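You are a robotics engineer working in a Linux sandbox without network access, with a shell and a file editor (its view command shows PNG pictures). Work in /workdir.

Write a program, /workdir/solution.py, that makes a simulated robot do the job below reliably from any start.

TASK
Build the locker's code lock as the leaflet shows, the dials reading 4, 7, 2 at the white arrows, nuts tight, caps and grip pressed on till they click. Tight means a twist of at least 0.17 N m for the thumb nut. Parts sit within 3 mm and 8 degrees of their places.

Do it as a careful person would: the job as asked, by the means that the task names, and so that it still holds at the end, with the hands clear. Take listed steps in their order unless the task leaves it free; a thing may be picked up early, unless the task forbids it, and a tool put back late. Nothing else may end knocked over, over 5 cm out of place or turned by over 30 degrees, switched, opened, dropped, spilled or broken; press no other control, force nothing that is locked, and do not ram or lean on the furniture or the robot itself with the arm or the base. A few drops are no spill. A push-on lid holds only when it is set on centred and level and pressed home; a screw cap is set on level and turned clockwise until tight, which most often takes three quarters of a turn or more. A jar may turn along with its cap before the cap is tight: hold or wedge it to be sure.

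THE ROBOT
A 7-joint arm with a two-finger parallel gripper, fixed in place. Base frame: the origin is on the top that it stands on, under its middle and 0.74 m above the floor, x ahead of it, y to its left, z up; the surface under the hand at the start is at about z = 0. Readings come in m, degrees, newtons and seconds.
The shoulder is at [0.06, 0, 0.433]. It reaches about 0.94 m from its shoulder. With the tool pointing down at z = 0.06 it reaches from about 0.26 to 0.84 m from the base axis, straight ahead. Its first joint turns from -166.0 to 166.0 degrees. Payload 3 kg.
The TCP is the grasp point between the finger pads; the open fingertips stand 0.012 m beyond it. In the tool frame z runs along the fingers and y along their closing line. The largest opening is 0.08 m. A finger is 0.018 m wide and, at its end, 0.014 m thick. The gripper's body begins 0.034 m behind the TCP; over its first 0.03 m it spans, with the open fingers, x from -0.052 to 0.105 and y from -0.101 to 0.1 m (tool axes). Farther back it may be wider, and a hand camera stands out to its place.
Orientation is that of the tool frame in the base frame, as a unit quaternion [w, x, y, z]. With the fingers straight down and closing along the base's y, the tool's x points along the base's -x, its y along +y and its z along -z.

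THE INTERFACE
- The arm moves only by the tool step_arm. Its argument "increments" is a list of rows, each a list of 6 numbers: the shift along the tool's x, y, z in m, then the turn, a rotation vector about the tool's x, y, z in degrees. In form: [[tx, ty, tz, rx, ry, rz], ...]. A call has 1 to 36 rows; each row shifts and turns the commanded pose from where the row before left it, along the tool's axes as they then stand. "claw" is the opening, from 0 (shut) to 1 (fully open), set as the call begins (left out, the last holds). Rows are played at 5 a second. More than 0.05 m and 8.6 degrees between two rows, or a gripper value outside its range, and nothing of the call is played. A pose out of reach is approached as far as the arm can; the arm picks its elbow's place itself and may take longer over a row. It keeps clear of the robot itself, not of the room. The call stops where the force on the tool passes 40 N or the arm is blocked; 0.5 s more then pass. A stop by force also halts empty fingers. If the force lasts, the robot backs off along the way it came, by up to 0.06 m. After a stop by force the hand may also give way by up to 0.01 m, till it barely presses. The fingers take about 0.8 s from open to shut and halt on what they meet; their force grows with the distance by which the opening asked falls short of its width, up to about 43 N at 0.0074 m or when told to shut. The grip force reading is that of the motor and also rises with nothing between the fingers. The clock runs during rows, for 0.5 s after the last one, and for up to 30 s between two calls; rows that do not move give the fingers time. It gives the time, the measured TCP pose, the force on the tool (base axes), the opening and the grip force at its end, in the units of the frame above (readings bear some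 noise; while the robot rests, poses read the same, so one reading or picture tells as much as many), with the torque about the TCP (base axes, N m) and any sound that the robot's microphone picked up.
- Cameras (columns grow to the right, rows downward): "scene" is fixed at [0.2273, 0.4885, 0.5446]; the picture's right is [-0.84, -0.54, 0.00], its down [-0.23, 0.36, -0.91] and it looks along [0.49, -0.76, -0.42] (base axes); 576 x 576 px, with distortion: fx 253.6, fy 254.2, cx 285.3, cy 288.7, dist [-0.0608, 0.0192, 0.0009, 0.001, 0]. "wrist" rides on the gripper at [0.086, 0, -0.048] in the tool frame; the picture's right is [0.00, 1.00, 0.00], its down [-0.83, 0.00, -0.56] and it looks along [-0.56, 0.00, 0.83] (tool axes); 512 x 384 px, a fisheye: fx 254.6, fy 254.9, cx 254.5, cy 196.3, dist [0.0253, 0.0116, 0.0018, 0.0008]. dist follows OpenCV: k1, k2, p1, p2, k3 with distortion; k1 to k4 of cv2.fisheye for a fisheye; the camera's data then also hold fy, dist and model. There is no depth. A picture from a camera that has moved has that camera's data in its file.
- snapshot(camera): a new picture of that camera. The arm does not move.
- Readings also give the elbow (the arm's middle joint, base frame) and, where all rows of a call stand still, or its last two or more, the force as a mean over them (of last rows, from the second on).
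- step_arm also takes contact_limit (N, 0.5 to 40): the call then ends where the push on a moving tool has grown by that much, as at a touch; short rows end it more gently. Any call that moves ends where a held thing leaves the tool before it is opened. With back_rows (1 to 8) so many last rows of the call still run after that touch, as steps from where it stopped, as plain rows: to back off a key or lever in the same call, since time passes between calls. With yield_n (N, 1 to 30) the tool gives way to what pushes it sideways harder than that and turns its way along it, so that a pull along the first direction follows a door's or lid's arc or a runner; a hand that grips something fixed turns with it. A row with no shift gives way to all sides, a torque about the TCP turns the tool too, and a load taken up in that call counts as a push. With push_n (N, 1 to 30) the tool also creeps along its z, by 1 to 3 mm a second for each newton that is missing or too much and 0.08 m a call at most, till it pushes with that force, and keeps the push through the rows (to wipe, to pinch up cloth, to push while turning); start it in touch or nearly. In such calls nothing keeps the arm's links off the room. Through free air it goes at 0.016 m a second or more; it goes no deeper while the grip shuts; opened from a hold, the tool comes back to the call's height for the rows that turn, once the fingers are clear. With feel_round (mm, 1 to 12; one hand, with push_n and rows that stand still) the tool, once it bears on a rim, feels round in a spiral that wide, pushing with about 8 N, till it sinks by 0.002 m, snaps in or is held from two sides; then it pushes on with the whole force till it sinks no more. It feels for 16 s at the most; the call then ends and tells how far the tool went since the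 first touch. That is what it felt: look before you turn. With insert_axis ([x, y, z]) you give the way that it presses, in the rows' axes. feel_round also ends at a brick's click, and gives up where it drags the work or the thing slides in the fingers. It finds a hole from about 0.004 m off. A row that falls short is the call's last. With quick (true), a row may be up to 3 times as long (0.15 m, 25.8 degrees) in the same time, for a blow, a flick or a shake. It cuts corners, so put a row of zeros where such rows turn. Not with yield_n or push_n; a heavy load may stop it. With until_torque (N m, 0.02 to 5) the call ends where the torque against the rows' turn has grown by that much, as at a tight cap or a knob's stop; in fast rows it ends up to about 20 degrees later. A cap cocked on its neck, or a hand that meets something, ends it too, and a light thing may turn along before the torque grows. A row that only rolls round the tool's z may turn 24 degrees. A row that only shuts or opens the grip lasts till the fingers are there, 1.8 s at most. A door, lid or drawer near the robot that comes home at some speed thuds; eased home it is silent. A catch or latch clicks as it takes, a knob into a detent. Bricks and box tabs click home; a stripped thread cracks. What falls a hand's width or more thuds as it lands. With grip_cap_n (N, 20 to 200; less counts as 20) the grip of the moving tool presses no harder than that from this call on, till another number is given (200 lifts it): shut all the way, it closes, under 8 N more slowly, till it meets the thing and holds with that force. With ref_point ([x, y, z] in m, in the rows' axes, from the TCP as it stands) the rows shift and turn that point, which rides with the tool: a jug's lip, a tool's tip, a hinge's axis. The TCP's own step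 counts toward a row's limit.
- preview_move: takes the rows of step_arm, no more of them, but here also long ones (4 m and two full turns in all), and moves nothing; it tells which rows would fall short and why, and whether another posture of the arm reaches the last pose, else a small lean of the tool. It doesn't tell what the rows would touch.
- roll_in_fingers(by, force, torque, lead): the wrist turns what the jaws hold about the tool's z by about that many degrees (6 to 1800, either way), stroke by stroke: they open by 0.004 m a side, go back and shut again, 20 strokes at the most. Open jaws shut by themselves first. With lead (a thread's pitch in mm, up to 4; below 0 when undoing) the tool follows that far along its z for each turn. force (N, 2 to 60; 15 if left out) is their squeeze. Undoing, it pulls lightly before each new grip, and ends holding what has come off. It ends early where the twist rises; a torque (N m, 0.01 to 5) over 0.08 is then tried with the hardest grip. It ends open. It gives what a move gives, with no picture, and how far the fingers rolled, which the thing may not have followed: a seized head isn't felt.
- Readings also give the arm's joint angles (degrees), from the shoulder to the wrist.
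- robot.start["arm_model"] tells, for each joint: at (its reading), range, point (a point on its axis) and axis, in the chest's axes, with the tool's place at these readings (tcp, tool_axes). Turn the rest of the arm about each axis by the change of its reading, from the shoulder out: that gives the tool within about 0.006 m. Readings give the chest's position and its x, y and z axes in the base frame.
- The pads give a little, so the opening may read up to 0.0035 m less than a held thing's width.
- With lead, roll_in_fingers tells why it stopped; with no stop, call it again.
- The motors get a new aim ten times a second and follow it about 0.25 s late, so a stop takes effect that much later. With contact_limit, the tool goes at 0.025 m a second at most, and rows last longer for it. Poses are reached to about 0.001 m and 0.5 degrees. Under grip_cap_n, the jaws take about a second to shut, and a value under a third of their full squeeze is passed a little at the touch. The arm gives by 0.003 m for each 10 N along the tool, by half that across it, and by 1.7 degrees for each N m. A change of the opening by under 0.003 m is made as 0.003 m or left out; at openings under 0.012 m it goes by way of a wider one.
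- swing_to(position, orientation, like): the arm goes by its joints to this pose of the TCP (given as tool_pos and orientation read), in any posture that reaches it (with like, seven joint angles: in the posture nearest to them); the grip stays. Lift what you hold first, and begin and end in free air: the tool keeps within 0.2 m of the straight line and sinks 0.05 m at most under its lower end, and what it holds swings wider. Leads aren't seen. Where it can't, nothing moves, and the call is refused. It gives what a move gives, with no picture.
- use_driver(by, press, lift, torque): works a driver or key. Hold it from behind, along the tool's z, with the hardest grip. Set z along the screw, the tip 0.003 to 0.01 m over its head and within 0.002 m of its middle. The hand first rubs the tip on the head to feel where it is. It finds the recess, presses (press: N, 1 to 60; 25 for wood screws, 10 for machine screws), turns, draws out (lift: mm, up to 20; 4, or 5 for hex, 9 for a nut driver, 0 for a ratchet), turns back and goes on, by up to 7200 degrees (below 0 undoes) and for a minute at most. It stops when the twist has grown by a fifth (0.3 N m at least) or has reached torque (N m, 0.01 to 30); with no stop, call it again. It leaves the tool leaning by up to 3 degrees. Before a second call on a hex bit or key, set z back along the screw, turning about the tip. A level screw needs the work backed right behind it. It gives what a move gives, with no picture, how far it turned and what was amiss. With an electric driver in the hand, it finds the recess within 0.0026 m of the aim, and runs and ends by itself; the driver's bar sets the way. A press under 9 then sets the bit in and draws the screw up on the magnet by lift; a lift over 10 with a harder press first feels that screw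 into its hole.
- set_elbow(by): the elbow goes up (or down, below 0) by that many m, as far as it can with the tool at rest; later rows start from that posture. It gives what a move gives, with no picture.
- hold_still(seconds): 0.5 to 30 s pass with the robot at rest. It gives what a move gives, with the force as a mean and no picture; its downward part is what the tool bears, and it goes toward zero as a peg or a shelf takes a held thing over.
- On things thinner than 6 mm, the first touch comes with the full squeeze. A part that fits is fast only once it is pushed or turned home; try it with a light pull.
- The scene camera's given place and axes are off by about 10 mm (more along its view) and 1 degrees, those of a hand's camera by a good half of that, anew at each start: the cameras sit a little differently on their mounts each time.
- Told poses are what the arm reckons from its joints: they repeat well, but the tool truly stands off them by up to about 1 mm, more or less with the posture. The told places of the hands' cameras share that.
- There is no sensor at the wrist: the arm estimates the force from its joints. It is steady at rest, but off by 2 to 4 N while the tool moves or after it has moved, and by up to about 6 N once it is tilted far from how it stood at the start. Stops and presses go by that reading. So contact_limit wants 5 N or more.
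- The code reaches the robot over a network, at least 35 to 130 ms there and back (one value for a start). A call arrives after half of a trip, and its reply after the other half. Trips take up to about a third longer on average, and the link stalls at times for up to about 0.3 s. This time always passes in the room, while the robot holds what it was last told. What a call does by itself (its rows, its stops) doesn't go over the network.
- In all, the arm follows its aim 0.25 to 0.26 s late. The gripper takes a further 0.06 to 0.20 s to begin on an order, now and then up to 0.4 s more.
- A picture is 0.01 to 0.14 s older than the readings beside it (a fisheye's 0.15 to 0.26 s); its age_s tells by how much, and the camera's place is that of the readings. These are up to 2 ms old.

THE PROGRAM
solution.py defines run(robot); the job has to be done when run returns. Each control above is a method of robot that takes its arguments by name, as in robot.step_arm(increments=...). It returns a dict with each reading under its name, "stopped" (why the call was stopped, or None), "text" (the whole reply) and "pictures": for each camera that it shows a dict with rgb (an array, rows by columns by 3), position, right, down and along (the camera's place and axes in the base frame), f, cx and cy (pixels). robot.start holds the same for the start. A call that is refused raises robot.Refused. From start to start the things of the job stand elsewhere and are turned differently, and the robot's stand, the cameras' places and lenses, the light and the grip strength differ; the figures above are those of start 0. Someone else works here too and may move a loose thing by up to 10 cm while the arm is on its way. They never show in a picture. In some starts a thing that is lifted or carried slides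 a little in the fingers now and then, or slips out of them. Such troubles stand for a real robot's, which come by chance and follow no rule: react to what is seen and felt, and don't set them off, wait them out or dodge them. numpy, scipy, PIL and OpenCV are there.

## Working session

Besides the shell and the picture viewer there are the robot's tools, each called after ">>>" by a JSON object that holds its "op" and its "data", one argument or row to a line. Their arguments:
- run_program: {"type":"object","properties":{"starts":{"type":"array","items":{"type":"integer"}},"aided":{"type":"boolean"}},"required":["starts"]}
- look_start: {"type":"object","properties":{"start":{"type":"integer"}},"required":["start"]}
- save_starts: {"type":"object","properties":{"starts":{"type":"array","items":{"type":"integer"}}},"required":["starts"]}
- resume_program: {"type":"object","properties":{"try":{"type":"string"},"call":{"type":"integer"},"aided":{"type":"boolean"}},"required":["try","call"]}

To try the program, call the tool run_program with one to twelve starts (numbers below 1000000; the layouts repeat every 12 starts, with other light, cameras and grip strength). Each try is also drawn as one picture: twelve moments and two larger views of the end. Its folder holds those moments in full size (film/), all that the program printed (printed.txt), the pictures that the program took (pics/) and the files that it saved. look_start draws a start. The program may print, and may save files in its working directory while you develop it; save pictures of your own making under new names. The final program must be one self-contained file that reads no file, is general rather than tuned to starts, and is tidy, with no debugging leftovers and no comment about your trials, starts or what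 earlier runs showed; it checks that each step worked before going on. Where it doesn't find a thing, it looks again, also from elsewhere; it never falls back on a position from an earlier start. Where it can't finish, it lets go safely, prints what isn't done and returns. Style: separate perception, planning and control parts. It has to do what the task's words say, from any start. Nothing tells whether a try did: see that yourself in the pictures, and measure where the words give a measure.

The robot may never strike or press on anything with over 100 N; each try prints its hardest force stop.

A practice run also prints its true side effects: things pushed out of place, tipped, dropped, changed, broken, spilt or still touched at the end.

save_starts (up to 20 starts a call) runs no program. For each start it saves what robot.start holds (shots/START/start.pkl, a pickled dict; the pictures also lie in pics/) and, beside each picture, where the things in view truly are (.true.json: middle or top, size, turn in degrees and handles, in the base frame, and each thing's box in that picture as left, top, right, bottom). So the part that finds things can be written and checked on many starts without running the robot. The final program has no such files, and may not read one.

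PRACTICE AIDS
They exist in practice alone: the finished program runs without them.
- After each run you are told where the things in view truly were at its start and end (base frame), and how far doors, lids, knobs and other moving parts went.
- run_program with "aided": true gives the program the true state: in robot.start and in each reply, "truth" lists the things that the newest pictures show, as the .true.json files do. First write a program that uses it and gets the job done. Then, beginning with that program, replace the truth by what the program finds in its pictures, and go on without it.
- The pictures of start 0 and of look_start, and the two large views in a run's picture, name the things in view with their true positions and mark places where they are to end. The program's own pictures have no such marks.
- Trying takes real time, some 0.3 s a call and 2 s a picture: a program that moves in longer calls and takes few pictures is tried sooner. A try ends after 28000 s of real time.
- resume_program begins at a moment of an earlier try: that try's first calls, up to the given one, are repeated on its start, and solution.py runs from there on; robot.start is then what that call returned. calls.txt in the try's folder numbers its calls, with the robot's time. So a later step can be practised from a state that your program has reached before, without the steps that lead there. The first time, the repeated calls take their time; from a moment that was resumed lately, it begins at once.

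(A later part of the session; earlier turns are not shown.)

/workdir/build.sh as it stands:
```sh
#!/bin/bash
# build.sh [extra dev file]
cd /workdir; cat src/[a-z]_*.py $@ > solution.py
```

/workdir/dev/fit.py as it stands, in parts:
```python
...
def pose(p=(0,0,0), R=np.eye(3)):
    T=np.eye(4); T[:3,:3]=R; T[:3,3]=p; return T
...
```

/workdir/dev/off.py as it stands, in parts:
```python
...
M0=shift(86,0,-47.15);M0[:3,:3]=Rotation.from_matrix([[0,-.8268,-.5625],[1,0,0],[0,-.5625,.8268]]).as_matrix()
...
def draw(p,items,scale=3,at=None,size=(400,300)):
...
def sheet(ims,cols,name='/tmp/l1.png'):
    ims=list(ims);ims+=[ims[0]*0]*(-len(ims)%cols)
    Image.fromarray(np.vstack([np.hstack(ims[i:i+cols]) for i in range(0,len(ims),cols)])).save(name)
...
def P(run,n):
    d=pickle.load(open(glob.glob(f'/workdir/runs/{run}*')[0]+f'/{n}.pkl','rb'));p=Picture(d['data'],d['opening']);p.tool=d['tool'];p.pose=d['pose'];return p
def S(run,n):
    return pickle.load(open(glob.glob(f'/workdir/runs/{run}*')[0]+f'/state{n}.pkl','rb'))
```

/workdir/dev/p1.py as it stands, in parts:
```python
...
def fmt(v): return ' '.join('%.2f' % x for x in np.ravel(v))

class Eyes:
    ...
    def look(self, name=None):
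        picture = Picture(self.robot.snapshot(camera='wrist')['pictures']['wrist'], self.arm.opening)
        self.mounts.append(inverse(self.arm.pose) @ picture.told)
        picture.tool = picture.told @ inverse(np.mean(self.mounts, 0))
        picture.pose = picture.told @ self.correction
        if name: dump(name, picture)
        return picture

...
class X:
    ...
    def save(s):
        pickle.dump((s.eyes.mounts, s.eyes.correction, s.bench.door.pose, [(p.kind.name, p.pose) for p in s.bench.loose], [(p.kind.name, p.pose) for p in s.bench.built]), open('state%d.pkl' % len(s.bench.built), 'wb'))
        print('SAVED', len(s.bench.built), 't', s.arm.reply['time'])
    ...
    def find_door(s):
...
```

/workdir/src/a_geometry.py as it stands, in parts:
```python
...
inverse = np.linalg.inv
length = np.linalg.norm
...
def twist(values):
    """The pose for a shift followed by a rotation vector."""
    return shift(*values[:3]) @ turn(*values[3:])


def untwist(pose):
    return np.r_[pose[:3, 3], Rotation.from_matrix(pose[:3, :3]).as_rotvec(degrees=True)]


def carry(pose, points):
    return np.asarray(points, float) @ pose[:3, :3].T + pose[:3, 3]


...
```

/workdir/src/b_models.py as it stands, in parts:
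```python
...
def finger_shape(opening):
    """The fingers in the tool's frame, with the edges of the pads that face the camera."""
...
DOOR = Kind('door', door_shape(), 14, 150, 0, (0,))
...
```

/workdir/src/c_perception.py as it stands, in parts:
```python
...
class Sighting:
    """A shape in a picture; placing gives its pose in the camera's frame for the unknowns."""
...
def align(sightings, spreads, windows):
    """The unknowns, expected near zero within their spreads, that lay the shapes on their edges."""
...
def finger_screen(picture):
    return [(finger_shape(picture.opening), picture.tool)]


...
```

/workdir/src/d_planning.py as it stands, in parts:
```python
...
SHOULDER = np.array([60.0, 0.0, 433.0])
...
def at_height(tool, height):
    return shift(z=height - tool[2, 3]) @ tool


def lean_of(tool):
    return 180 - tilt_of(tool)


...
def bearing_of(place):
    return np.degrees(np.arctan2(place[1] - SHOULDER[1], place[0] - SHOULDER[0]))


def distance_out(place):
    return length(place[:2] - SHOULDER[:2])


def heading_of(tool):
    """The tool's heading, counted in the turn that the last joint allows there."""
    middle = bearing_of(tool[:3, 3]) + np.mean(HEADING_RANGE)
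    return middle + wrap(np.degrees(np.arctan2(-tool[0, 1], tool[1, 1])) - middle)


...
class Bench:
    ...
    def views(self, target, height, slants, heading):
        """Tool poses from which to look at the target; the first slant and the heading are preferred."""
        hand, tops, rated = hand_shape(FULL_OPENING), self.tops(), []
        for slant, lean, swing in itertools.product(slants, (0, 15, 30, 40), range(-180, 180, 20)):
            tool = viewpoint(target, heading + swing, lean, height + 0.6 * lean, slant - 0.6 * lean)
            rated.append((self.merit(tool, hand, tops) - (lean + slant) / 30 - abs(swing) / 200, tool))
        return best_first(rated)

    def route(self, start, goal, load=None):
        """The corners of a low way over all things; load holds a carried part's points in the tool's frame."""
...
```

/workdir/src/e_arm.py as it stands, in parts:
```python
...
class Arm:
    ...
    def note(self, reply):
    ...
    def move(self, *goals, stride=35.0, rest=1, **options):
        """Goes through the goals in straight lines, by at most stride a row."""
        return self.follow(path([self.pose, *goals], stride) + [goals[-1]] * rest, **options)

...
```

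View /tmp/l1.png

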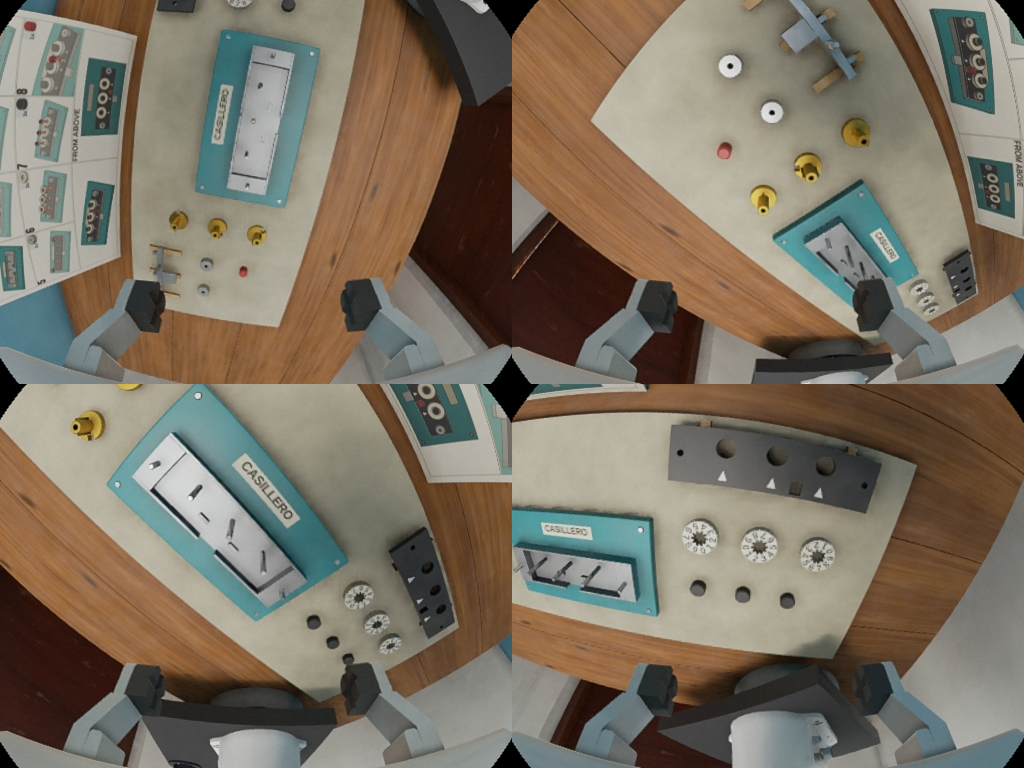

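```bash
cd /workdir && cat > dev/x7.py <<'E'

LOG = open('log.txt', 'w')
def aside(a):
    w = carry(a.pose, (0, 0, -207)) - SHOULDER; e = a.elbow - SHOULDER
    return (w[0] * e[1] - w[1] * e[0]) / length(w[:2])
def travel(s, goal, load=None, rest=4, **kw):
    a = s.arm
    a.move(*s.bench.route(a.pose, goal, load), rest=rest, **kw)
    print('t %.0f r %.0f h %.0f lean %.0f' % (a.reply['time'], distance_out(goal[:3, 3]), heading_of(goal) - bearing_of(goal[:3, 3]), lean_of(goal)), 'err', fmt(a.pose[:3, 3] - goal[:3, 3]), 'aside %.0f' % aside(a), a.reply['joint angles'], a.stopped, file=LOG)
    if abs(aside(a)) > 50:
        before = a.pose
        a.note(s.robot.set_elbow(by=0.2))
        print('    elbow t %.0f' % a.reply['time'], fmt(untwist(inverse(before) @ a.pose)), 'aside %.0f' % aside(a), a.reply['joint angles'], a.stopped, file=LOG)
        a.move(goal, rest=4)
        print('    again', fmt(a.pose[:3, 3] - goal[:3, 3]), 'aside %.0f' % aside(a), file=LOG)
    LOG.flush()
X.travel = travel
def run(robot):
    x = X(robot); a = x.arm
    x.find_door(); b = x.bench
    truth = {}
    for i, px in enumerate((-290, 0, 290)):
        x.travel(b.views(carry(b.board, (px, 30, 0)), 250, (10, 25, 40), heading_of(a.pose))[0])
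        x.eyes.look('survey%d' % i)
    for i, (px, py) in enumerate(((300, 20), (200, 100), (-190, 30), (-300, 40))):
        v = b.views(carry(b.board, (px, py, 0)), 140, (5, 20, 35), heading_of(a.pose))
        if v:
            x.travel(v[0]); x.eyes.look('near%d' % i)
    x.save()
E
./build.sh dev/p1.py dev/x7.py
```

```text
(no output)
```

>>> {"op": "run_program", "data": {
  "starts": [12,13,14,15,16,17,18,19,20,21,22,23]
}}

```text
start 12: the program ran to its end; ended at 77 s after 40 calls; force stops 0; side effects: none; picture: runs/018_start12/film.png
truly, at the start (base frame, m): small locker door middle [0.529, 0.149, 0.042], turned -136.0 degrees; lock bolt middle [0.839, 0.282, 0.035], turned -136.0 degrees; lock cover middle [0.45, -0.143, 0.024], turned -136.0 degrees; notched wheel middle [0.637, 0.31, 0.029], turned -86.0 degrees; number dial middle [0.435, -0.026, 0.018], turned -116.0 degrees; notched wheel middle [0.686, 0.26, 0.029], turned -171.0 degrees; number dial middle [0.385, -0.075, 0.018], turned 144.0 degrees; notched wheel middle [0.735, 0.21, 0.029], turned -36.0 degrees; number dial middle [0.334, -0.124, 0.018], turned -6.0 degrees; dial cap middle [0.382, 0.027, 0.019], turned -136.0 degrees; dial cap middle [0.339, -0.015, 0.019], turned -136.0 degrees; dial cap middle [0.296, -0.056, 0.019], turned -136.0 degrees; thumb nut middle [0.75, 0.309, 0.019], turned -136.0 degrees; thumb nut middle [0.797, 0.354, 0.019], turned -136.0 degrees; bolt grip middle [0.701, 0.359, 0.021], turned -136.0 degrees
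truly, at the end (base frame, m): small locker door middle [0.529, 0.149, 0.042], turned -136.0 degrees; lock bolt middle [0.839, 0.282, 0.035], turned -136.0 degrees; lock cover middle [0.45, -0.143, 0.024], turned -136.0 degrees; notched wheel middle [0.637, 0.31, 0.029], turned -86.0 degrees; number dial middle [0.435, -0.026, 0.018], turned -116.0 degrees; notched wheel middle [0.686, 0.26, 0.029], turned -171.0 degrees; number dial middle [0.385, -0.075, 0.018], turned 144.0 degrees; notched wheel middle [0.735, 0.21, 0.029], turned -36.0 degrees; number dial middle [0.334, -0.124, 0.018], turned -6.0 degrees; dial cap middle [0.382, 0.027, 0.019], turned -136.0 degrees; dial cap middle [0.339, -0.015, 0.019], turned -136.0 degrees; dial cap middle [0.296, -0.056, 0.019], turned -136.0 degrees; thumb nut middle [0.75, 0.309, 0.019], turned -136.0 degrees; thumb nut middle [0.797, 0.354, 0.019], turned -136.0 degrees; bolt grip middle [0.701, 0.359, 0.021], turned -136.0 degrees; cream work board middle [0.55, 0.128, 0.01], turned -136.0 degrees
flip [0.83, 0.44]
door 529.06 148.32 17.23 -135.78 q 0.56 6 corr 5.01 4.54 3.83 -0.53 0.36 -0.32
SAVED 0 t 76.7

start 13: the program ran to its end; ended at 66 s after 38 calls; force stops 0; side effects: none; picture: runs/018_start13/film.png
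truly, at the start (base frame, m): small locker door middle [0.553, 0.183, 0.042], turned 176.0 degrees; lock bolt middle [0.859, 0.041, 0.035], turned 176.0 degrees; lock cover middle [0.284, 0.047, 0.024], turned 176.0 degrees; notched wheel middle [0.746, 0.21, 0.029], turned -134.0 degrees; number dial middle [0.36, 0.136, 0.018], turned -164.0 degrees; notched wheel middle [0.741, 0.14, 0.029], turned 141.0 degrees; number dial middle [0.29, 0.141, 0.018], turned 96.0 degrees; notched wheel middle [0.736, 0.071, 0.029], turned -84.0 degrees; number dial middle [0.22, 0.146, 0.018], turned -54.0 degrees; dial cap middle [0.365, 0.211, 0.019], turned 176.0 degrees; dial cap middle [0.305, 0.215, 0.019], turned 176.0 degrees; dial cap middle [0.245, 0.219, 0.019], turned 176.0 degrees; thumb nut middle [0.82, 0.125, 0.019], turned 176.0 degrees; thumb nut middle [0.885, 0.121, 0.019], turned 176.0 degrees; bolt grip middle [0.825, 0.195, 0.021], turned 176.0 degrees; code lock leaflet middle [0.577, -0.174, 0.133], turned 175.0 degrees
truly, at the end (base frame, m): small locker door middle [0.553, 0.183, 0.042], turned 176.0 degrees; lock bolt middle [0.859, 0.041, 0.035], turned 176.0 degrees; lock cover middle [0.284, 0.047, 0.024], turned 176.0 degrees; notched wheel middle [0.746, 0.21, 0.029], turned -134.0 degrees; number dial middle [0.36, 0.136, 0.018], turned -164.0 degrees; notched wheel middle [0.741, 0.14, 0.029], turned 141.0 degrees; number dial middle [0.29, 0.141, 0.018], turned 96.0 degrees; notched wheel middle [0.736, 0.071, 0.029], turned -84.0 degrees; number dial middle [0.22, 0.146, 0.018], turned -54.0 degrees; dial cap middle [0.365, 0.211, 0.019], turned 176.0 degrees; dial cap middle [0.305, 0.215, 0.019], turned 176.0 degrees; dial cap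 middle [0.245, 0.219, 0.019], turned 176.0 degrees; thumb nut middle [0.82, 0.125, 0.019], turned 176.0 degrees; thumb nut middle [0.885, 0.121, 0.019], turned 176.0 degrees; bolt grip middle [0.825, 0.195, 0.021], turned 176.0 degrees; cream work board middle [0.551, 0.153, 0.01], turned 176.0 degrees
flip [0.86, 0.49]
door 552.56 183.35 15.71 176.07 q 0.90 6 corr 4.60 -1.70 -4.12 0.19 0.24 0.08
SAVED 0 t 65.5

start 14: the program ran to its end; ended at 65 s after 35 calls; force stops 0; side effects: none; picture: runs/018_start14/film.png
truly, at the start (base frame, m): small locker door middle [0.502, 0.111, 0.042], turned -135.0 degrees; lock bolt middle [0.81, 0.25, 0.035], turned -135.0 degrees; lock cover middle [0.429, -0.182, 0.024], turned -135.0 degrees; notched wheel middle [0.607, 0.274, 0.029], turned -85.0 degrees; number dial middle [0.411, -0.066, 0.018], turned -115.0 degrees; notched wheel middle [0.657, 0.225, 0.029], turned -170.0 degrees; number dial middle [0.362, -0.116, 0.018], turned 145.0 degrees; notched wheel middle [0.707, 0.176, 0.029], turned -35.0 degrees; number dial middle [0.313, -0.166, 0.018], turned -5.0 degrees; dial cap middle [0.358, -0.013, 0.019], turned -135.0 degrees; dial cap middle [0.316, -0.056, 0.019], turned -135.0 degrees; dial cap middle [0.273, -0.099, 0.019], turned -135.0 degrees; thumb nut middle [0.72, 0.275, 0.019], turned -135.0 degrees; thumb nut middle [0.766, 0.321, 0.019], turned -135.0 degrees; bolt grip middle [0.671, 0.324, 0.021], turned -135.0 degrees; cream work board middle [0.523, 0.09, 0.01], turned -135.0 degrees
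truly, at the end (base frame, m): small locker door middle [0.502, 0.111, 0.042], turned -135.0 degrees; lock bolt middle [0.81, 0.25, 0.035], turned -135.0 degrees; lock cover middle [0.429, -0.182, 0.024], turned -135.0 degrees; notched wheel middle [0.607, 0.274, 0.029], turned -85.0 degrees; number dial middle [0.411, -0.066, 0.018], turned -115.0 degrees; notched wheel middle [0.657, 0.225, 0.029], turned -170.0 degrees; number dial middle [0.362, -0.116, 0.018], turned 145.0 degrees; notched wheel middle [0.707, 0.176, 0.029], turned -35.0 degrees; number dial middle [0.313, -0.166, 0.018], turned -5.0 degrees; dial cap middle [0.358, -0.013, 0.019], turned -135.0 degrees; dial cap middle [0.316, -0.056, 0.019], turned -135.0 degrees; dial cap middle [0.273, -0.099, 0.019], turned -135.0 degrees; thumb nut middle [0.72, 0.275, 0.019], turned -135.0 degrees; thumb nut middle [0.766, 0.321, 0.019], turned -135.0 degrees; bolt grip middle [0.671, 0.324, 0.021], turned -135.0 degrees; cream work board middle [0.523, 0.09, 0.01], turned -135.0 degrees
flip [0.89, 0.44]
door 501.88 111.01 19.20 -134.63 q 0.89 6 corr -0.65 4.46 -11.26 -0.50 -0.34 -0.55
SAVED 0 t 65.0

start 15: the program ran to its end; ended at 65 s after 38 calls; force stops 0; side effects: none; picture: runs/018_start15/film.png
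truly, at the start (base frame, m): small locker door middle [0.573, 0.151, 0.042], turned 174.0 degrees; lock bolt middle [0.873, -0.003, 0.035], turned 174.0 degrees; lock cover middle [0.298, 0.026, 0.024], turned 174.0 degrees; notched wheel middle [0.766, 0.171, 0.029], turned -136.0 degrees; number dial middle [0.378, 0.112, 0.018], turned -166.0 degrees; notched wheel middle [0.758, 0.101, 0.029], turned 139.0 degrees; number dial middle [0.308, 0.12, 0.018], turned 94.0 degrees; notched wheel middle [0.751, 0.032, 0.029], turned -86.0 degrees; number dial middle [0.238, 0.127, 0.018], turned -56.0 degrees; dial cap middle [0.386, 0.187, 0.019], turned 174.0 degrees; dial cap middle [0.326, 0.193, 0.019], turned 174.0 degrees; dial cap middle [0.266, 0.199, 0.019], turned 174.0 degrees; thumb nut middle [0.837, 0.083, 0.019], turned 174.0 degrees; thumb nut middle [0.902, 0.076, 0.019], turned 174.0 degrees; bolt grip middle [0.845, 0.152, 0.021], turned 174.0 degrees; cream work board middle [0.57, 0.122, 0.01], turned 174.0 degrees
truly, at the end (base frame, m): small locker door middle [0.573, 0.151, 0.042], turned 174.0 degrees; lock bolt middle [0.873, -0.003, 0.035], turned 174.0 degrees; lock cover middle [0.298, 0.026, 0.024], turned 174.0 degrees; notched wheel middle [0.766, 0.171, 0.029], turned -136.0 degrees; number dial middle [0.378, 0.112, 0.018], turned -166.0 degrees; notched wheel middle [0.758, 0.101, 0.029], turned 139.0 degrees; number dial middle [0.308, 0.12, 0.018], turned 94.0 degrees; notched wheel middle [0.751, 0.032, 0.029], turned -86.0 degrees; number dial middle [0.238, 0.127, 0.018], turned -56.0 degrees; dial cap middle [0.386, 0.187, 0.019], turned 174.0 degrees; dial cap middle [0.326, 0.193, 0.019], turned 174.0 degrees;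 dial cap middle [0.266, 0.199, 0.019], turned 174.0 degrees; thumb nut middle [0.837, 0.083, 0.019], turned 174.0 degrees; thumb nut middle [0.902, 0.076, 0.019], turned 174.0 degrees; bolt grip middle [0.845, 0.152, 0.021], turned 174.0 degrees; cream work board middle [0.57, 0.122, 0.01], turned 174.0 degrees
flip [0.88, 0.5]
door 571.33 151.04 6.67 173.86 q 0.88 6 corr 3.97 -6.38 -1.34 -0.12 0.32 0.07
SAVED 0 t 64.5

start 16: the program ran to its end; ended at 76 s after 40 calls; force stops 0; side effects: none; picture: runs/018_start16/film.png
truly, at the start (base frame, m): small locker door middle [0.273, 0.441, 0.042], turned -91.0 degrees; lock bolt middle [0.399, 0.755, 0.035], turned -91.0 degrees; lock cover middle [0.423, 0.179, 0.024], turned -91.0 degrees; notched wheel middle [0.236, 0.632, 0.029], turned -41.0 degrees; number dial middle [0.331, 0.251, 0.018], turned -71.0 degrees; notched wheel middle [0.306, 0.631, 0.029], turned -126.0 degrees; number dial middle [0.33, 0.181, 0.018], turned -171.0 degrees; notched wheel middle [0.376, 0.63, 0.029], turned 9.0 degrees; number dial middle [0.329, 0.111, 0.018], turned 39.0 degrees; dial cap middle [0.256, 0.252, 0.019], turned -91.0 degrees; dial cap middle [0.255, 0.192, 0.019], turned -91.0 degrees; dial cap middle [0.254, 0.132, 0.019], turned -91.0 degrees; thumb nut middle [0.317, 0.711, 0.019], turned -91.0 degrees; thumb nut middle [0.318, 0.776, 0.019], turned -91.0 degrees; bolt grip middle [0.247, 0.712, 0.021], turned -91.0 degrees; cream work board middle [0.303, 0.441, 0.01], turned -91.0 degrees
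truly, at the end (base frame, m): small locker door middle [0.273, 0.441, 0.042], turned -91.0 degrees; lock bolt middle [0.399, 0.755, 0.035], turned -91.0 degrees; lock cover middle [0.423, 0.179, 0.024], turned -91.0 degrees; notched wheel middle [0.236, 0.632, 0.029], turned -41.0 degrees; number dial middle [0.331, 0.251, 0.018], turned -71.0 degrees; notched wheel middle [0.306, 0.631, 0.029], turned -126.0 degrees; number dial middle [0.33, 0.181, 0.018], turned -171.0 degrees; notched wheel middle [0.376, 0.63, 0.029], turned 9.0 degrees; number dial middle [0.329, 0.111, 0.018], turned 39.0 degrees; dial cap middle [0.256, 0.252, 0.019], turned -91.0 degrees; dial cap middle [0.255, 0.192, 0.019], turned -91.0 degrees; dial cap middle [0.254, 0.132, 0.019], turned -91.0 degrees; thumb nut middle [0.317, 0.711, 0.019], turned -91.0 degrees; thumb nut middle [0.318, 0.776, 0.019], turned -91.0 degrees; bolt grip middle [0.247, 0.712, 0.021], turned -91.0 degrees; cream work board middle [0.303, 0.441, 0.01], turned -91.0 degrees
flip [0.89, 0.47]
door 273.29 440.81 12.60 -90.83 q 0.89 6 corr -1.76 -2.12 2.82 0.35 -0.12 -0.29
SAVED 0 t 76.2

start 17: the program ran to its end; ended at 73 s after 36 calls; force stops 0; side effects: none; picture: runs/018_start17/film.png
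truly, at the start (base frame, m): small locker door middle [0.273, 0.451, 0.042], turned -90.0 degrees; lock bolt middle [0.395, 0.766, 0.035], turned -90.0 degrees; lock cover middle [0.427, 0.191, 0.024], turned -90.0 degrees; notched wheel middle [0.234, 0.641, 0.029], turned -40.0 degrees; number dial middle [0.333, 0.261, 0.018], turned -70.0 degrees; notched wheel middle [0.304, 0.641, 0.029], turned -125.0 degrees; number dial middle [0.333, 0.191, 0.018], turned -170.0 degrees; notched wheel middle [0.374, 0.641, 0.029], turned 10.0 degrees; number dial middle [0.333, 0.121, 0.018], turned 40.0 degrees; dial cap middle [0.258, 0.261, 0.019], turned -90.0 degrees; dial cap middle [0.258, 0.201, 0.019], turned -90.0 degrees; dial cap middle [0.258, 0.141, 0.019], turned -90.0 degrees; thumb nut middle [0.314, 0.721, 0.019], turned -90.0 degrees; thumb nut middle [0.314, 0.786, 0.019], turned -90.0 degrees; bolt grip middle [0.244, 0.721, 0.021], turned -90.0 degrees; code lock leaflet middle [0.596, 0.384, 0.133], turned -90.0 degrees
truly, at the end (base frame, m): small locker door middle [0.273, 0.451, 0.042], turned -90.0 degrees; lock bolt middle [0.395, 0.766, 0.035], turned -90.0 degrees; lock cover middle [0.427, 0.191, 0.024], turned -90.0 degrees; notched wheel middle [0.234, 0.641, 0.029], turned -40.0 degrees; number dial middle [0.333, 0.261, 0.018], turned -70.0 degrees; notched wheel middle [0.304, 0.641, 0.029], turned -125.0 degrees; number dial middle [0.333, 0.191, 0.018], turned -170.0 degrees; notched wheel middle [0.374, 0.641, 0.029], turned 10.0 degrees; number dial middle [0.333, 0.121, 0.018], turned 40.0 degrees; dial cap middle [0.258, 0.261, 0.019], turned -90.0 degrees; dial cap middle [0.258, 0.201, 0.019], turned -90.0 degrees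; dial cap middle [0.258, 0.141, 0.019], turned -90.0 degrees; thumb nut middle [0.314, 0.721, 0.019], turned -90.0 degrees; thumb nut middle [0.314, 0.786, 0.019], turned -90.0 degrees; bolt grip middle [0.244, 0.721, 0.021], turned -90.0 degrees; cream work board middle [0.303, 0.451, 0.01], turned -90.0 degrees
flip [0.83, 0.45]
door 273.39 450.55 19.37 -90.10 q 0.89 6 corr 0.23 1.38 0.84 0.28 -0.00 0.03
SAVED 0 t 72.4

start 18: the program ran to its end; ended at 59 s after 33 calls; force stops 0; side effects: none; picture: runs/018_start18/film.png
truly, at the start (base frame, m): small locker door middle [0.373, -0.269, 0.042], turned -178.0 degrees; lock bolt middle [0.692, -0.378, 0.035], turned -178.0 degrees; lock cover middle [0.119, -0.433, 0.024], turned -178.0 degrees; notched wheel middle [0.561, -0.222, 0.029], turned -128.0 degrees; number dial middle [0.185, -0.336, 0.018], turned -158.0 degrees; notched wheel middle [0.564, -0.292, 0.029], turned 147.0 degrees; number dial middle [0.115, -0.339, 0.018], turned 102.0 degrees; notched wheel middle [0.567, -0.362, 0.029], turned -78.0 degrees; number dial middle [0.045, -0.342, 0.018], turned -48.0 degrees; dial cap middle [0.182, -0.261, 0.019], turned -178.0 degrees; dial cap middle [0.122, -0.264, 0.019], turned -178.0 degrees; dial cap middle [0.062, -0.266, 0.019], turned -178.0 degrees; thumb nut middle [0.644, -0.299, 0.019], turned -178.0 degrees; thumb nut middle [0.709, -0.296, 0.019], turned -178.0 degrees; bolt grip middle [0.641, -0.229, 0.021], turned -178.0 degrees; cream work board middle [0.374, -0.299, 0.01], turned -178.0 degrees
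truly, at the end (base frame, m): small locker door middle [0.373, -0.269, 0.042], turned -178.0 degrees; lock bolt middle [0.692, -0.378, 0.035], turned -178.0 degrees; lock cover middle [0.119, -0.433, 0.024], turned -178.0 degrees; notched wheel middle [0.561, -0.222, 0.029], turned -128.0 degrees; number dial middle [0.185, -0.336, 0.018], turned -158.0 degrees; notched wheel middle [0.564, -0.292, 0.029], turned 147.0 degrees; number dial middle [0.115, -0.339, 0.018], turned 102.0 degrees; notched wheel middle [0.567, -0.362, 0.029], turned -78.0 degrees; number dial middle [0.045, -0.342, 0.018], turned -48.0 degrees; dial cap middle [0.182, -0.261, 0.019], turned -178.0 degrees; dial cap middle [0.122, -0.264, 0.019], turned -178.0 degrees; dial cap middle [0.062, -0.266, 0.019], turned -178.0 degrees; thumb nut middle [0.644, -0.299, 0.019], turned -178.0 degrees; thumb nut middle [0.709, -0.296, 0.019], turned -178.0 degrees; bolt grip middle [0.641, -0.229, 0.021], turned -178.0 degrees; cream work board middle [0.374, -0.299, 0.01], turned -178.0 degrees
flip [0.88, 0.43]
door 373.14 -268.43 7.69 -177.87 q 0.87 6 corr 3.30 -6.80 16.20 -0.38 -0.20 0.64
SAVED 0 t 58.6

start 19: the program ran to its end; ended at 54 s after 30 calls; force stops 0; side effects: none; picture: runs/018_start19/film.png
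truly, at the start (base frame, m): small locker door middle [0.552, 0.143, 0.042], turned -3.0 degrees; lock bolt middle [0.243, 0.279, 0.035], turned -3.0 degrees; lock cover middle [0.819, 0.284, 0.024], turned -3.0 degrees; notched wheel middle [0.36, 0.112, 0.029], turned 47.0 degrees; number dial middle [0.745, 0.194, 0.018], turned 17.0 degrees; notched wheel middle [0.364, 0.182, 0.029], turned -38.0 degrees; number dial middle [0.815, 0.191, 0.018], turned -83.0 degrees; notched wheel middle [0.367, 0.252, 0.029], turned 97.0 degrees; number dial middle [0.885, 0.187, 0.018], turned 127.0 degrees; dial cap middle [0.741, 0.119, 0.019], turned -3.0 degrees; dial cap middle [0.801, 0.116, 0.019], turned -3.0 degrees; dial cap middle [0.861, 0.113, 0.019], turned -3.0 degrees; thumb nut middle [0.284, 0.196, 0.019], turned -3.0 degrees; thumb nut middle [0.22, 0.199, 0.019], turned -3.0 degrees; bolt grip middle [0.281, 0.126, 0.021], turned -3.0 degrees; cream work board middle [0.554, 0.173, 0.01], turned -3.0 degrees
truly, at the end (base frame, m): small locker door middle [0.552, 0.143, 0.042], turned -3.0 degrees; lock bolt middle [0.243, 0.279, 0.035], turned -3.0 degrees; lock cover middle [0.819, 0.284, 0.024], turned -3.0 degrees; notched wheel middle [0.36, 0.112, 0.029], turned 47.0 degrees; number dial middle [0.745, 0.194, 0.018], turned 17.0 degrees; notched wheel middle [0.364, 0.182, 0.029], turned -38.0 degrees; number dial middle [0.815, 0.191, 0.018], turned -83.0 degrees; notched wheel middle [0.367, 0.252, 0.029], turned 97.0 degrees; number dial middle [0.885, 0.187, 0.018], turned 127.0 degrees; dial cap middle [0.741, 0.119, 0.019], turned -3.0 degrees; dial cap middle [0.801, 0.116, 0.019], turned -3.0 degrees; dial cap middle [0.861, 0.113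, 0.019], turned -3.0 degrees; thumb nut middle [0.284, 0.196, 0.019], turned -3.0 degrees; thumb nut middle [0.22, 0.199, 0.019], turned -3.0 degrees; bolt grip middle [0.281, 0.126, 0.021], turned -3.0 degrees; cream work board middle [0.554, 0.173, 0.01], turned -3.0 degrees
flip [0.93, 0.5]
door 552.35 142.22 16.13 -2.76 q 0.89 6 corr 4.82 -2.25 7.18 -0.70 0.05 0.09
SAVED 0 t 53.5

start 20: the program ran to its end; ended at 62 s after 34 calls; force stops 0; side effects: none; picture: runs/018_start20/film.png
truly, at the start (base frame, m): small locker door middle [0.559, 0.154, 0.042], turned -177.0 degrees; lock bolt middle [0.88, 0.051, 0.035], turned -177.0 degrees; lock cover middle [0.308, -0.016, 0.024], turned -177.0 degrees; notched wheel middle [0.746, 0.204, 0.029], turned -127.0 degrees; number dial middle [0.372, 0.082, 0.018], turned -157.0 degrees; notched wheel middle [0.75, 0.134, 0.029], turned 148.0 degrees; number dial middle [0.303, 0.078, 0.018], turned 103.0 degrees; notched wheel middle [0.754, 0.065, 0.029], turned -77.0 degrees; number dial middle [0.233, 0.074, 0.018], turned -47.0 degrees; dial cap middle [0.368, 0.157, 0.019], turned -177.0 degrees; dial cap middle [0.308, 0.154, 0.019], turned -177.0 degrees; dial cap middle [0.248, 0.15, 0.019], turned -177.0 degrees; thumb nut middle [0.83, 0.129, 0.019], turned -177.0 degrees; thumb nut middle [0.895, 0.133, 0.019], turned -177.0 degrees; bolt grip middle [0.826, 0.199, 0.021], turned -177.0 degrees; code lock leaflet middle [0.547, -0.213, 0.133], turned -179.0 degrees
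truly, at the end (base frame, m): small locker door middle [0.559, 0.154, 0.042], turned -177.0 degrees; lock bolt middle [0.88, 0.051, 0.035], turned -177.0 degrees; lock cover middle [0.308, -0.016, 0.024], turned -177.0 degrees; notched wheel middle [0.746, 0.204, 0.029], turned -127.0 degrees; number dial middle [0.372, 0.082, 0.018], turned -157.0 degrees; notched wheel middle [0.75, 0.134, 0.029], turned 148.0 degrees; number dial middle [0.303, 0.078, 0.018], turned 103.0 degrees; notched wheel middle [0.754, 0.065, 0.029], turned -77.0 degrees; number dial middle [0.233, 0.074, 0.018], turned -47.0 degrees; dial cap middle [0.368, 0.157, 0.019], turned -177.0 degrees; dial cap middle [0.308, 0.154, 0.019], turned -177.0 degrees; dial cap middle [0.248, 0.15, 0.019], turned -177.0 degrees; thumb nut middle [0.83, 0.129, 0.019], turned -177.0 degrees; thumb nut middle [0.895, 0.133, 0.019], turned -177.0 degrees; bolt grip middle [0.826, 0.199, 0.021], turned -177.0 degrees; cream work board middle [0.56, 0.124, 0.01], turned -177.0 degrees
flip [0.86, 0.47]
door 557.49 154.03 11.80 -176.54 q 0.86 6 corr -1.98 -3.10 7.79 0.11 -0.43 0.50
SAVED 0 t 62.1

start 21: the program ran to its end; ended at 60 s after 31 calls; force stops 0; side effects: none; picture: runs/018_start21/film.png
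truly, at the start (base frame, m): small locker door middle [0.271, 0.411, 0.042], turned -90.0 degrees; lock bolt middle [0.393, 0.725, 0.035], turned -90.0 degrees; lock cover middle [0.424, 0.15, 0.024], turned -90.0 degrees; notched wheel middle [0.232, 0.601, 0.029], turned -40.0 degrees; number dial middle [0.331, 0.22, 0.018], turned -70.0 degrees; notched wheel middle [0.302, 0.6, 0.029], turned -125.0 degrees; number dial middle [0.33, 0.15, 0.018], turned -170.0 degrees; notched wheel middle [0.372, 0.601, 0.029], turned 10.0 degrees; number dial middle [0.33, 0.08, 0.018], turned 40.0 degrees; dial cap middle [0.256, 0.221, 0.019], turned -90.0 degrees; dial cap middle [0.255, 0.161, 0.019], turned -90.0 degrees; dial cap middle [0.255, 0.101, 0.019], turned -90.0 degrees; thumb nut middle [0.312, 0.681, 0.019], turned -90.0 degrees; thumb nut middle [0.312, 0.746, 0.019], turned -90.0 degrees; bolt grip middle [0.242, 0.681, 0.021], turned -90.0 degrees; code lock leaflet middle [0.59, 0.45, 0.133], turned -90.0 degrees
truly, at the end (base frame, m): small locker door middle [0.271, 0.411, 0.042], turned -90.0 degrees; lock bolt middle [0.393, 0.725, 0.035], turned -90.0 degrees; lock cover middle [0.424, 0.15, 0.024], turned -90.0 degrees; notched wheel middle [0.232, 0.601, 0.029], turned -40.0 degrees; number dial middle [0.331, 0.22, 0.018], turned -70.0 degrees; notched wheel middle [0.302, 0.6, 0.029], turned -125.0 degrees; number dial middle [0.33, 0.15, 0.018], turned -170.0 degrees; notched wheel middle [0.372, 0.601, 0.029], turned 10.0 degrees; number dial middle [0.33, 0.08, 0.018], turned 40.0 degrees; dial cap middle [0.256, 0.221, 0.019], turned -90.0 degrees; dial cap middle [0.255, 0.161, 0.019], turned -90.0 degrees; dial cap middle [0.255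, 0.101, 0.019], turned -90.0 degrees; thumb nut middle [0.312, 0.681, 0.019], turned -90.0 degrees; thumb nut middle [0.312, 0.746, 0.019], turned -90.0 degrees; bolt grip middle [0.242, 0.681, 0.021], turned -90.0 degrees; cream work board middle [0.301, 0.411, 0.01], turned -90.0 degrees
flip [0.86, 0.47]
door 271.55 409.94 16.20 -90.31 q 0.89 6 corr 1.76 -0.52 2.41 0.15 0.60 0.51
SAVED 0 t 59.9

start 22: the program ran to its end; ended at 62 s after 33 calls; force stops 0; side effects: none; picture: runs/018_start22/film.png
truly, at the start (base frame, m): small locker door middle [0.459, 0.072, 0.042], turned -134.0 degrees; lock bolt middle [0.765, 0.213, 0.035], turned -134.0 degrees; lock cover middle [0.387, -0.221, 0.024], turned -134.0 degrees; notched wheel middle [0.563, 0.236, 0.029], turned -84.0 degrees; number dial middle [0.369, -0.106, 0.018], turned -114.0 degrees; notched wheel middle [0.613, 0.187, 0.029], turned -169.0 degrees; number dial middle [0.32, -0.156, 0.018], turned 146.0 degrees; notched wheel middle [0.663, 0.139, 0.029], turned -34.0 degrees; number dial middle [0.271, -0.206, 0.018], turned -4.0 degrees; dial cap middle [0.315, -0.053, 0.019], turned -134.0 degrees; dial cap middle [0.273, -0.096, 0.019], turned -134.0 degrees; dial cap middle [0.231, -0.139, 0.019], turned -134.0 degrees; thumb nut middle [0.676, 0.238, 0.019], turned -134.0 degrees; thumb nut middle [0.721, 0.284, 0.019], turned -134.0 degrees; bolt grip middle [0.626, 0.286, 0.021], turned -134.0 degrees; cream work board middle [0.48, 0.051, 0.01], turned -134.0 degrees
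truly, at the end (base frame, m): small locker door middle [0.459, 0.072, 0.042], turned -134.0 degrees; lock bolt middle [0.765, 0.213, 0.035], turned -134.0 degrees; lock cover middle [0.387, -0.221, 0.024], turned -134.0 degrees; notched wheel middle [0.563, 0.236, 0.029], turned -84.0 degrees; number dial middle [0.369, -0.106, 0.018], turned -114.0 degrees; notched wheel middle [0.613, 0.187, 0.029], turned -169.0 degrees; number dial middle [0.32, -0.156, 0.018], turned 146.0 degrees; notched wheel middle [0.663, 0.139, 0.029], turned -34.0 degrees; number dial middle [0.271, -0.206, 0.018], turned -4.0 degrees; dial cap middle [0.315, -0.053, 0.019], turned -134.0 degrees; dial cap middle [0.273, -0.096, 0.019], turned -134.0 degrees; dial cap middle [0.231, -0.139, 0.019], turned -134.0 degrees; thumb nut middle [0.676, 0.238, 0.019], turned -134.0 degrees; thumb nut middle [0.721, 0.284, 0.019], turned -134.0 degrees; bolt grip middle [0.626, 0.286, 0.021], turned -134.0 degrees; code lock leaflet middle [0.753, -0.081, 0.133], turned -135.0 degrees
flip [0.8, 0.45]
door 458.57 72.72 6.58 -134.34 q 0.87 6 corr -2.08 -4.65 -4.31 -0.12 -0.10 0.09
SAVED 0 t 61.6

start 23: the program ran to its end; ended at 65 s after 35 calls; force stops 0; side effects: none; picture: runs/018_start23/film.png
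truly, at the start (base frame, m): small locker door middle [0.26, 0.42, 0.042], turned -90.0 degrees; lock bolt middle [0.381, 0.735, 0.035], turned -90.0 degrees; lock cover middle [0.414, 0.16, 0.024], turned -90.0 degrees; notched wheel middle [0.22, 0.61, 0.029], turned -40.0 degrees; number dial middle [0.32, 0.23, 0.018], turned -70.0 degrees; notched wheel middle [0.29, 0.609, 0.029], turned -125.0 degrees; number dial middle [0.32, 0.16, 0.018], turned -170.0 degrees; notched wheel middle [0.36, 0.61, 0.029], turned 10.0 degrees; number dial middle [0.32, 0.09, 0.018], turned 40.0 degrees; dial cap middle [0.245, 0.23, 0.019], turned -90.0 degrees; dial cap middle [0.245, 0.17, 0.019], turned -90.0 degrees; dial cap middle [0.245, 0.11, 0.019], turned -90.0 degrees; thumb nut middle [0.3, 0.69, 0.019], turned -90.0 degrees; thumb nut middle [0.3, 0.755, 0.019], turned -90.0 degrees; bolt grip middle [0.23, 0.69, 0.021], turned -90.0 degrees; cream work board middle [0.29, 0.42, 0.01], turned -90.0 degrees
truly, at the end (base frame, m): small locker door middle [0.26, 0.42, 0.042], turned -90.0 degrees; lock bolt middle [0.381, 0.735, 0.035], turned -90.0 degrees; lock cover middle [0.414, 0.16, 0.024], turned -90.0 degrees; notched wheel middle [0.22, 0.61, 0.029], turned -40.0 degrees; number dial middle [0.32, 0.23, 0.018], turned -70.0 degrees; notched wheel middle [0.29, 0.609, 0.029], turned -125.0 degrees; number dial middle [0.32, 0.16, 0.018], turned -170.0 degrees; notched wheel middle [0.36, 0.61, 0.029], turned 10.0 degrees; number dial middle [0.32, 0.09, 0.018], turned 40.0 degrees; dial cap middle [0.245, 0.23, 0.019], turned -90.0 degrees; dial cap middle [0.245, 0.17, 0.019], turned -90.0 degrees; dial cap middle [0.245, 0.11, 0.019], turned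 -90.0 degrees; thumb nut middle [0.3, 0.69, 0.019], turned -90.0 degrees; thumb nut middle [0.3, 0.755, 0.019], turned -90.0 degrees; bolt grip middle [0.23, 0.69, 0.021], turned -90.0 degrees; code lock leaflet middle [0.576, 0.464, 0.133], turned -93.0 degrees
flip [0.85, 0.48]
door 259.11 419.09 6.01 -90.04 q 0.89 6 corr -3.09 1.62 -7.82 -0.89 -0.50 0.23
SAVED 0 t 64.7
```

```bash
cd /workdir && head -30 runs/018_start12/log.txt; cat runs/018_start*/log.txt | grep -c elbow; cat > /tmp/a.py <<'E'
exec(open('/workdir/dev/off.py').read())
ims=[]
for s in (12,14,15,17,18,23):
    m,c,door,_,_=S(f'018_start{s}',0)
    p=P(f'018_start{s}','cal2');p.pose=p.told@c
    f=finger_shape(p.opening)
    ims+=[draw(p,[(f,p.tool)],5,carry(p.tool,(0,y,0)),(300,300)) for y in (-46,46)]
sheet(ims,4)
E
python3 /tmp/a.py
```

```text
t 8 r 590 h -66 lean 0 err -0.61 -0.24 0.80 aside 69 [43.3, 35.6, -23.0, 116.9, 24.8, 32.2, 49.2] None
    elbow t 9 0.15 0.14 0.10 0.15 0.06 -0.00 aside 49 [36.5, 34.1, -16.3, 117.3, 17.5, 30.8, 54.0] None
    again 0.39 -0.04 -0.60 aside 49
t 14 r 416 h -54 lean 0 err -0.29 -0.49 -0.10 aside 37 [29.4, 16.0, -17.3, 151.4, 19.7, 14.2, 39.9] None
t 18 r 507 h 26 lean 0 err -0.19 0.10 0.50 aside -2 [16.0, 23.7, 1.2, 134.9, -0.6, 21.4, -25.8] None
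t 23 r 396 h 122 lean 0 err 0.55 0.18 -0.20 aside -36 [-10.4, 14.4, 17.7, 154.9, -21.1, 11.8, -106.7] None
t 26 r 576 h 111 lean 0 err 0.03 -0.86 -1.00 aside -52 [4.2, 33.0, 17.3, 119.9, -19.2, 30.0, -98.0] None
    elbow t 27 0.00 -0.00 0.00 -0.00 -0.00 -0.00 aside -52 [4.2, 33.0, 17.3, 119.9, -19.2, 30.0, -98.0] None
    again 0.13 -0.46 -0.30 aside -52
t 32 r 475 h 167 lean 0 err -0.70 0.10 -0.30 aside -71 [-14.8, 23.9, 27.1, 139.8, -30.6, 21.4, -144.7] None
    elbow t 33 -0.08 -0.31 0.10 -0.00 0.00 0.00 aside -37 [-0.2, 21.5, 14.6, 140.8, -16.5, 19.0, -154.7] None
    again 0.60 0.30 -0.40 aside -37
t 39 r 733 h 157 lean 0 err -0.69 -0.18 0.87 aside -37 [14.5, 48.0, 16.0, 79.7, -14.7, 54.3, -149.7] None
t 43 r 465 h 168 lean 0 err 0.55 0.17 0.57 aside -21 [-6.1, 9.7, 20.6, 144.1, -7.1, 27.2, -163.2] None
t 52 r 329 h -51 lean 15 err -0.07 0.08 -0.20 aside 2 [-19.6, -3.4, -8.2, 161.8, 19.8, 33.3, 31.1] None
t 55 r 321 h -49 lean 0 err 0.44 -0.74 -0.43 aside 19 [-24.9, 19.8, 7.3, 162.8, 40.9, -3.4, 17.6] None
t 58 r 434 h -58 lean 0 err 0.24 0.35 -0.03 aside 54 [1.8, 26.5, -13.3, 144.9, 32.0, 10.7, 34.9] None
    elbow t 59 0.00 0.00 0.00 0.00 -0.00 0.00 aside 54 [1.8, 26.5, -13.3, 144.9, 32.0, 10.7, 34.9] None
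    again 0.24 0.25 -0.03 aside 52
t 65 r 696 h -73 lean 0 err 0.82 -0.80 -1.43 aside 43 [28.3, 54.0, -13.9, 87.3, 17.2, 41.0, 63.2] None
t 74 r 711 h 179 lean 0 err -0.23 -0.03 0.27 aside -93 [-0.5, 61.4, 32.5, 81.7, -39.2, 48.4, -158.8] None
    elbow t 75 0.09 0.04 -0.10 0.09 0.14 -0.11 aside -54 [10.1, 56.7, 18.2, 83.1, -22.0, 43.7, -167.1] None
    again -0.33 0.07 0.07 aside -54
38
```

View /tmp/l1.png

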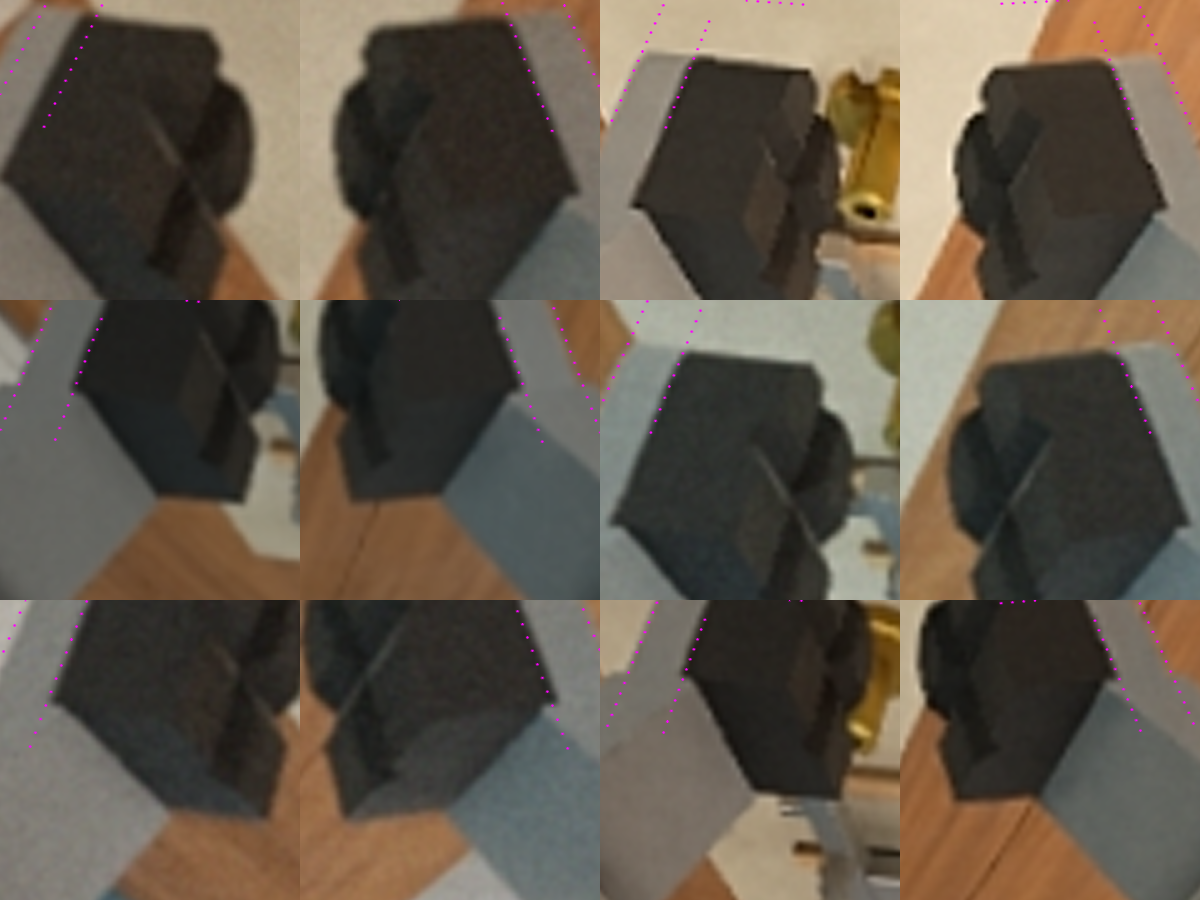

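```bash
cd /workdir && cat > /tmp/a.py <<'E'
exec(open('/workdir/dev/off.py').read())
def cal(pictures, door, mount, passes):
    def mount_at(values): return mount @ twist(values[:6])
    def door_at(values): return door @ twist([*values[6:9], 0, 0, values[9]])
    for windows, with_fingers, zs in passes:
        sightings = []
        for picture in pictures:
            picture.pose = picture.tool @ mount
            sightings.append(Sighting(picture, DOOR.shape, lambda values, tool=picture.tool: inverse(tool @ mount_at(values)) @ door_at(values), finger_screen(picture)))
        fingers = [Sighting(picture, finger_shape(picture.opening), lambda values: inverse(mount_at(values))) for picture in pictures if with_fingers]
        unknowns = align(sightings + fingers, [5, 5, 5, 1, 1, 1, 10, 10, zs, 3], windows)
        quality = np.median([sighting.quality(unknowns) for sighting in sightings])
        fq = np.median([sighting.quality(unknowns) for sighting in fingers]) if fingers else 0
        door, mount = door_at(unknowns), mount_at(unknowns)
    return door, mount, quality, fq
for s in range(12,24):
    m,c,door,_,_=S(f'018_start{s}',0)
    told=np.mean(m,0)
    pics=[P(f'018_start{s}',f'cal{i}') for i in range(6)]
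    for p in pics: p.tool=p.told@inverse(told)
    door=at_height(door,12)
    d,mt,q,fq=cal(pics,door,told,(((14, 11, 9, 7, 5, 4, 3), False,.01), ((9,7,6, 5, 4, 3), True,.05), ((3, 2, 1.5, 1.5), True,5)))
    print(s,'told',untwist(inverse(M0)@told),told[:3,3],'cal',mt[:3,3],untwist(inverse(M0)@mt)[3:],'z %.1f q %.2f %.2f'%(d[2,3],q,fq), 'f %.1f'%pics[0].data['f'])
E
python3 /tmp/a.py
```

```text
12 told [ 0.07  0.2   0.08  0.01  0.   -0.01] [ 85.79   0.07 -47.19] cal [ 77.82   6.31 -42.28] [-0.12  0.19 -0.34] z 12.2 q 0.86 0.90 f 254.6
13 told [ 0.1   0.29  0.27  0.04 -0.03  0.09] [ 85.61   0.1  -47.09] cal [ 89.37   4.64 -45.9 ] [0.22 0.22 0.17] z 12.1 q 0.90 0.91 f 254.6
14 told [ 0.02  0.26  0.18 -0.01  0.03 -0.06] [ 85.69   0.02 -47.15] cal [ 88.3   -0.7  -52.08] [-0.5  -0.3  -0.61] z 12.3 q 0.88 0.92 f 254.6
15 told [ 0.16 -0.    0.03  0.02  0.04  0.01] [ 85.99   0.16 -47.13] cal [ 92.13   3.84 -50.14] [-0.13  0.44  0.1 ] z 12.2 q 0.87 0.80 f 254.6
16 told [-0.06  0.18  0.23  0.03 -0.   -0.01] [ 85.72  -0.06 -47.06] cal [ 86.07  -1.7  -43.38] [ 0.33 -0.15 -0.32] z 12.5 q 0.89 0.92 f 254.6
17 told [-0.16  0.21  0.14  0.02  0.01 -0.01] [ 85.74  -0.16 -47.15] cal [ 84.09   0.07 -40.4 ] [0.31 0.01 0.02] z 12.5 q 0.89 0.88 f 254.6
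18 told [ 0.07  0.15  0.03  0.03 -0.04  0.01] [ 85.86   0.07 -47.21] cal [ 82.16   3.39 -34.92] [-0.28 -0.24  0.65] z 12.5 q 0.87 0.88 f 254.6
19 told [ 0.09 -0.02  0.03  0.   -0.03 -0.02] [ 86.     0.09 -47.11] cal [ 83.58   4.67 -36.42] [-0.62  0.08  0.1 ] z 12.5 q 0.89 0.86 f 254.6
20 told [ 0.03  0.39  0.1   0.    0.01 -0.01] [ 85.62   0.03 -47.29] cal [ 83.86  -1.87 -39.09] [ 0.09 -0.43  0.49] z 11.8 q 0.87 0.87 f 254.6
21 told [-0.02  0.34  0.16  0.02  0.   -0.  ] [ 85.63  -0.02 -47.21] cal [ 84.83   1.73 -40.92] [0.13 0.61 0.5 ] z 12.3 q 0.89 0.89 f 254.6
22 told [ 0.02  0.13  0.05 -0.    0.03 -0.05] [ 85.86   0.02 -47.18] cal [ 92.02  -1.94 -53.74] [-0.09 -0.09  0.03] z 12.1 q 0.87 0.92 f 254.6
23 told [-0.08  0.17  0.19 -0.    0.03 -0.05] [ 85.75  -0.08 -47.09] cal [ 88.91  -2.98 -60.46] [-0.92 -0.51  0.16] z 12.0 q 0.90 0.92 f 254.6
```

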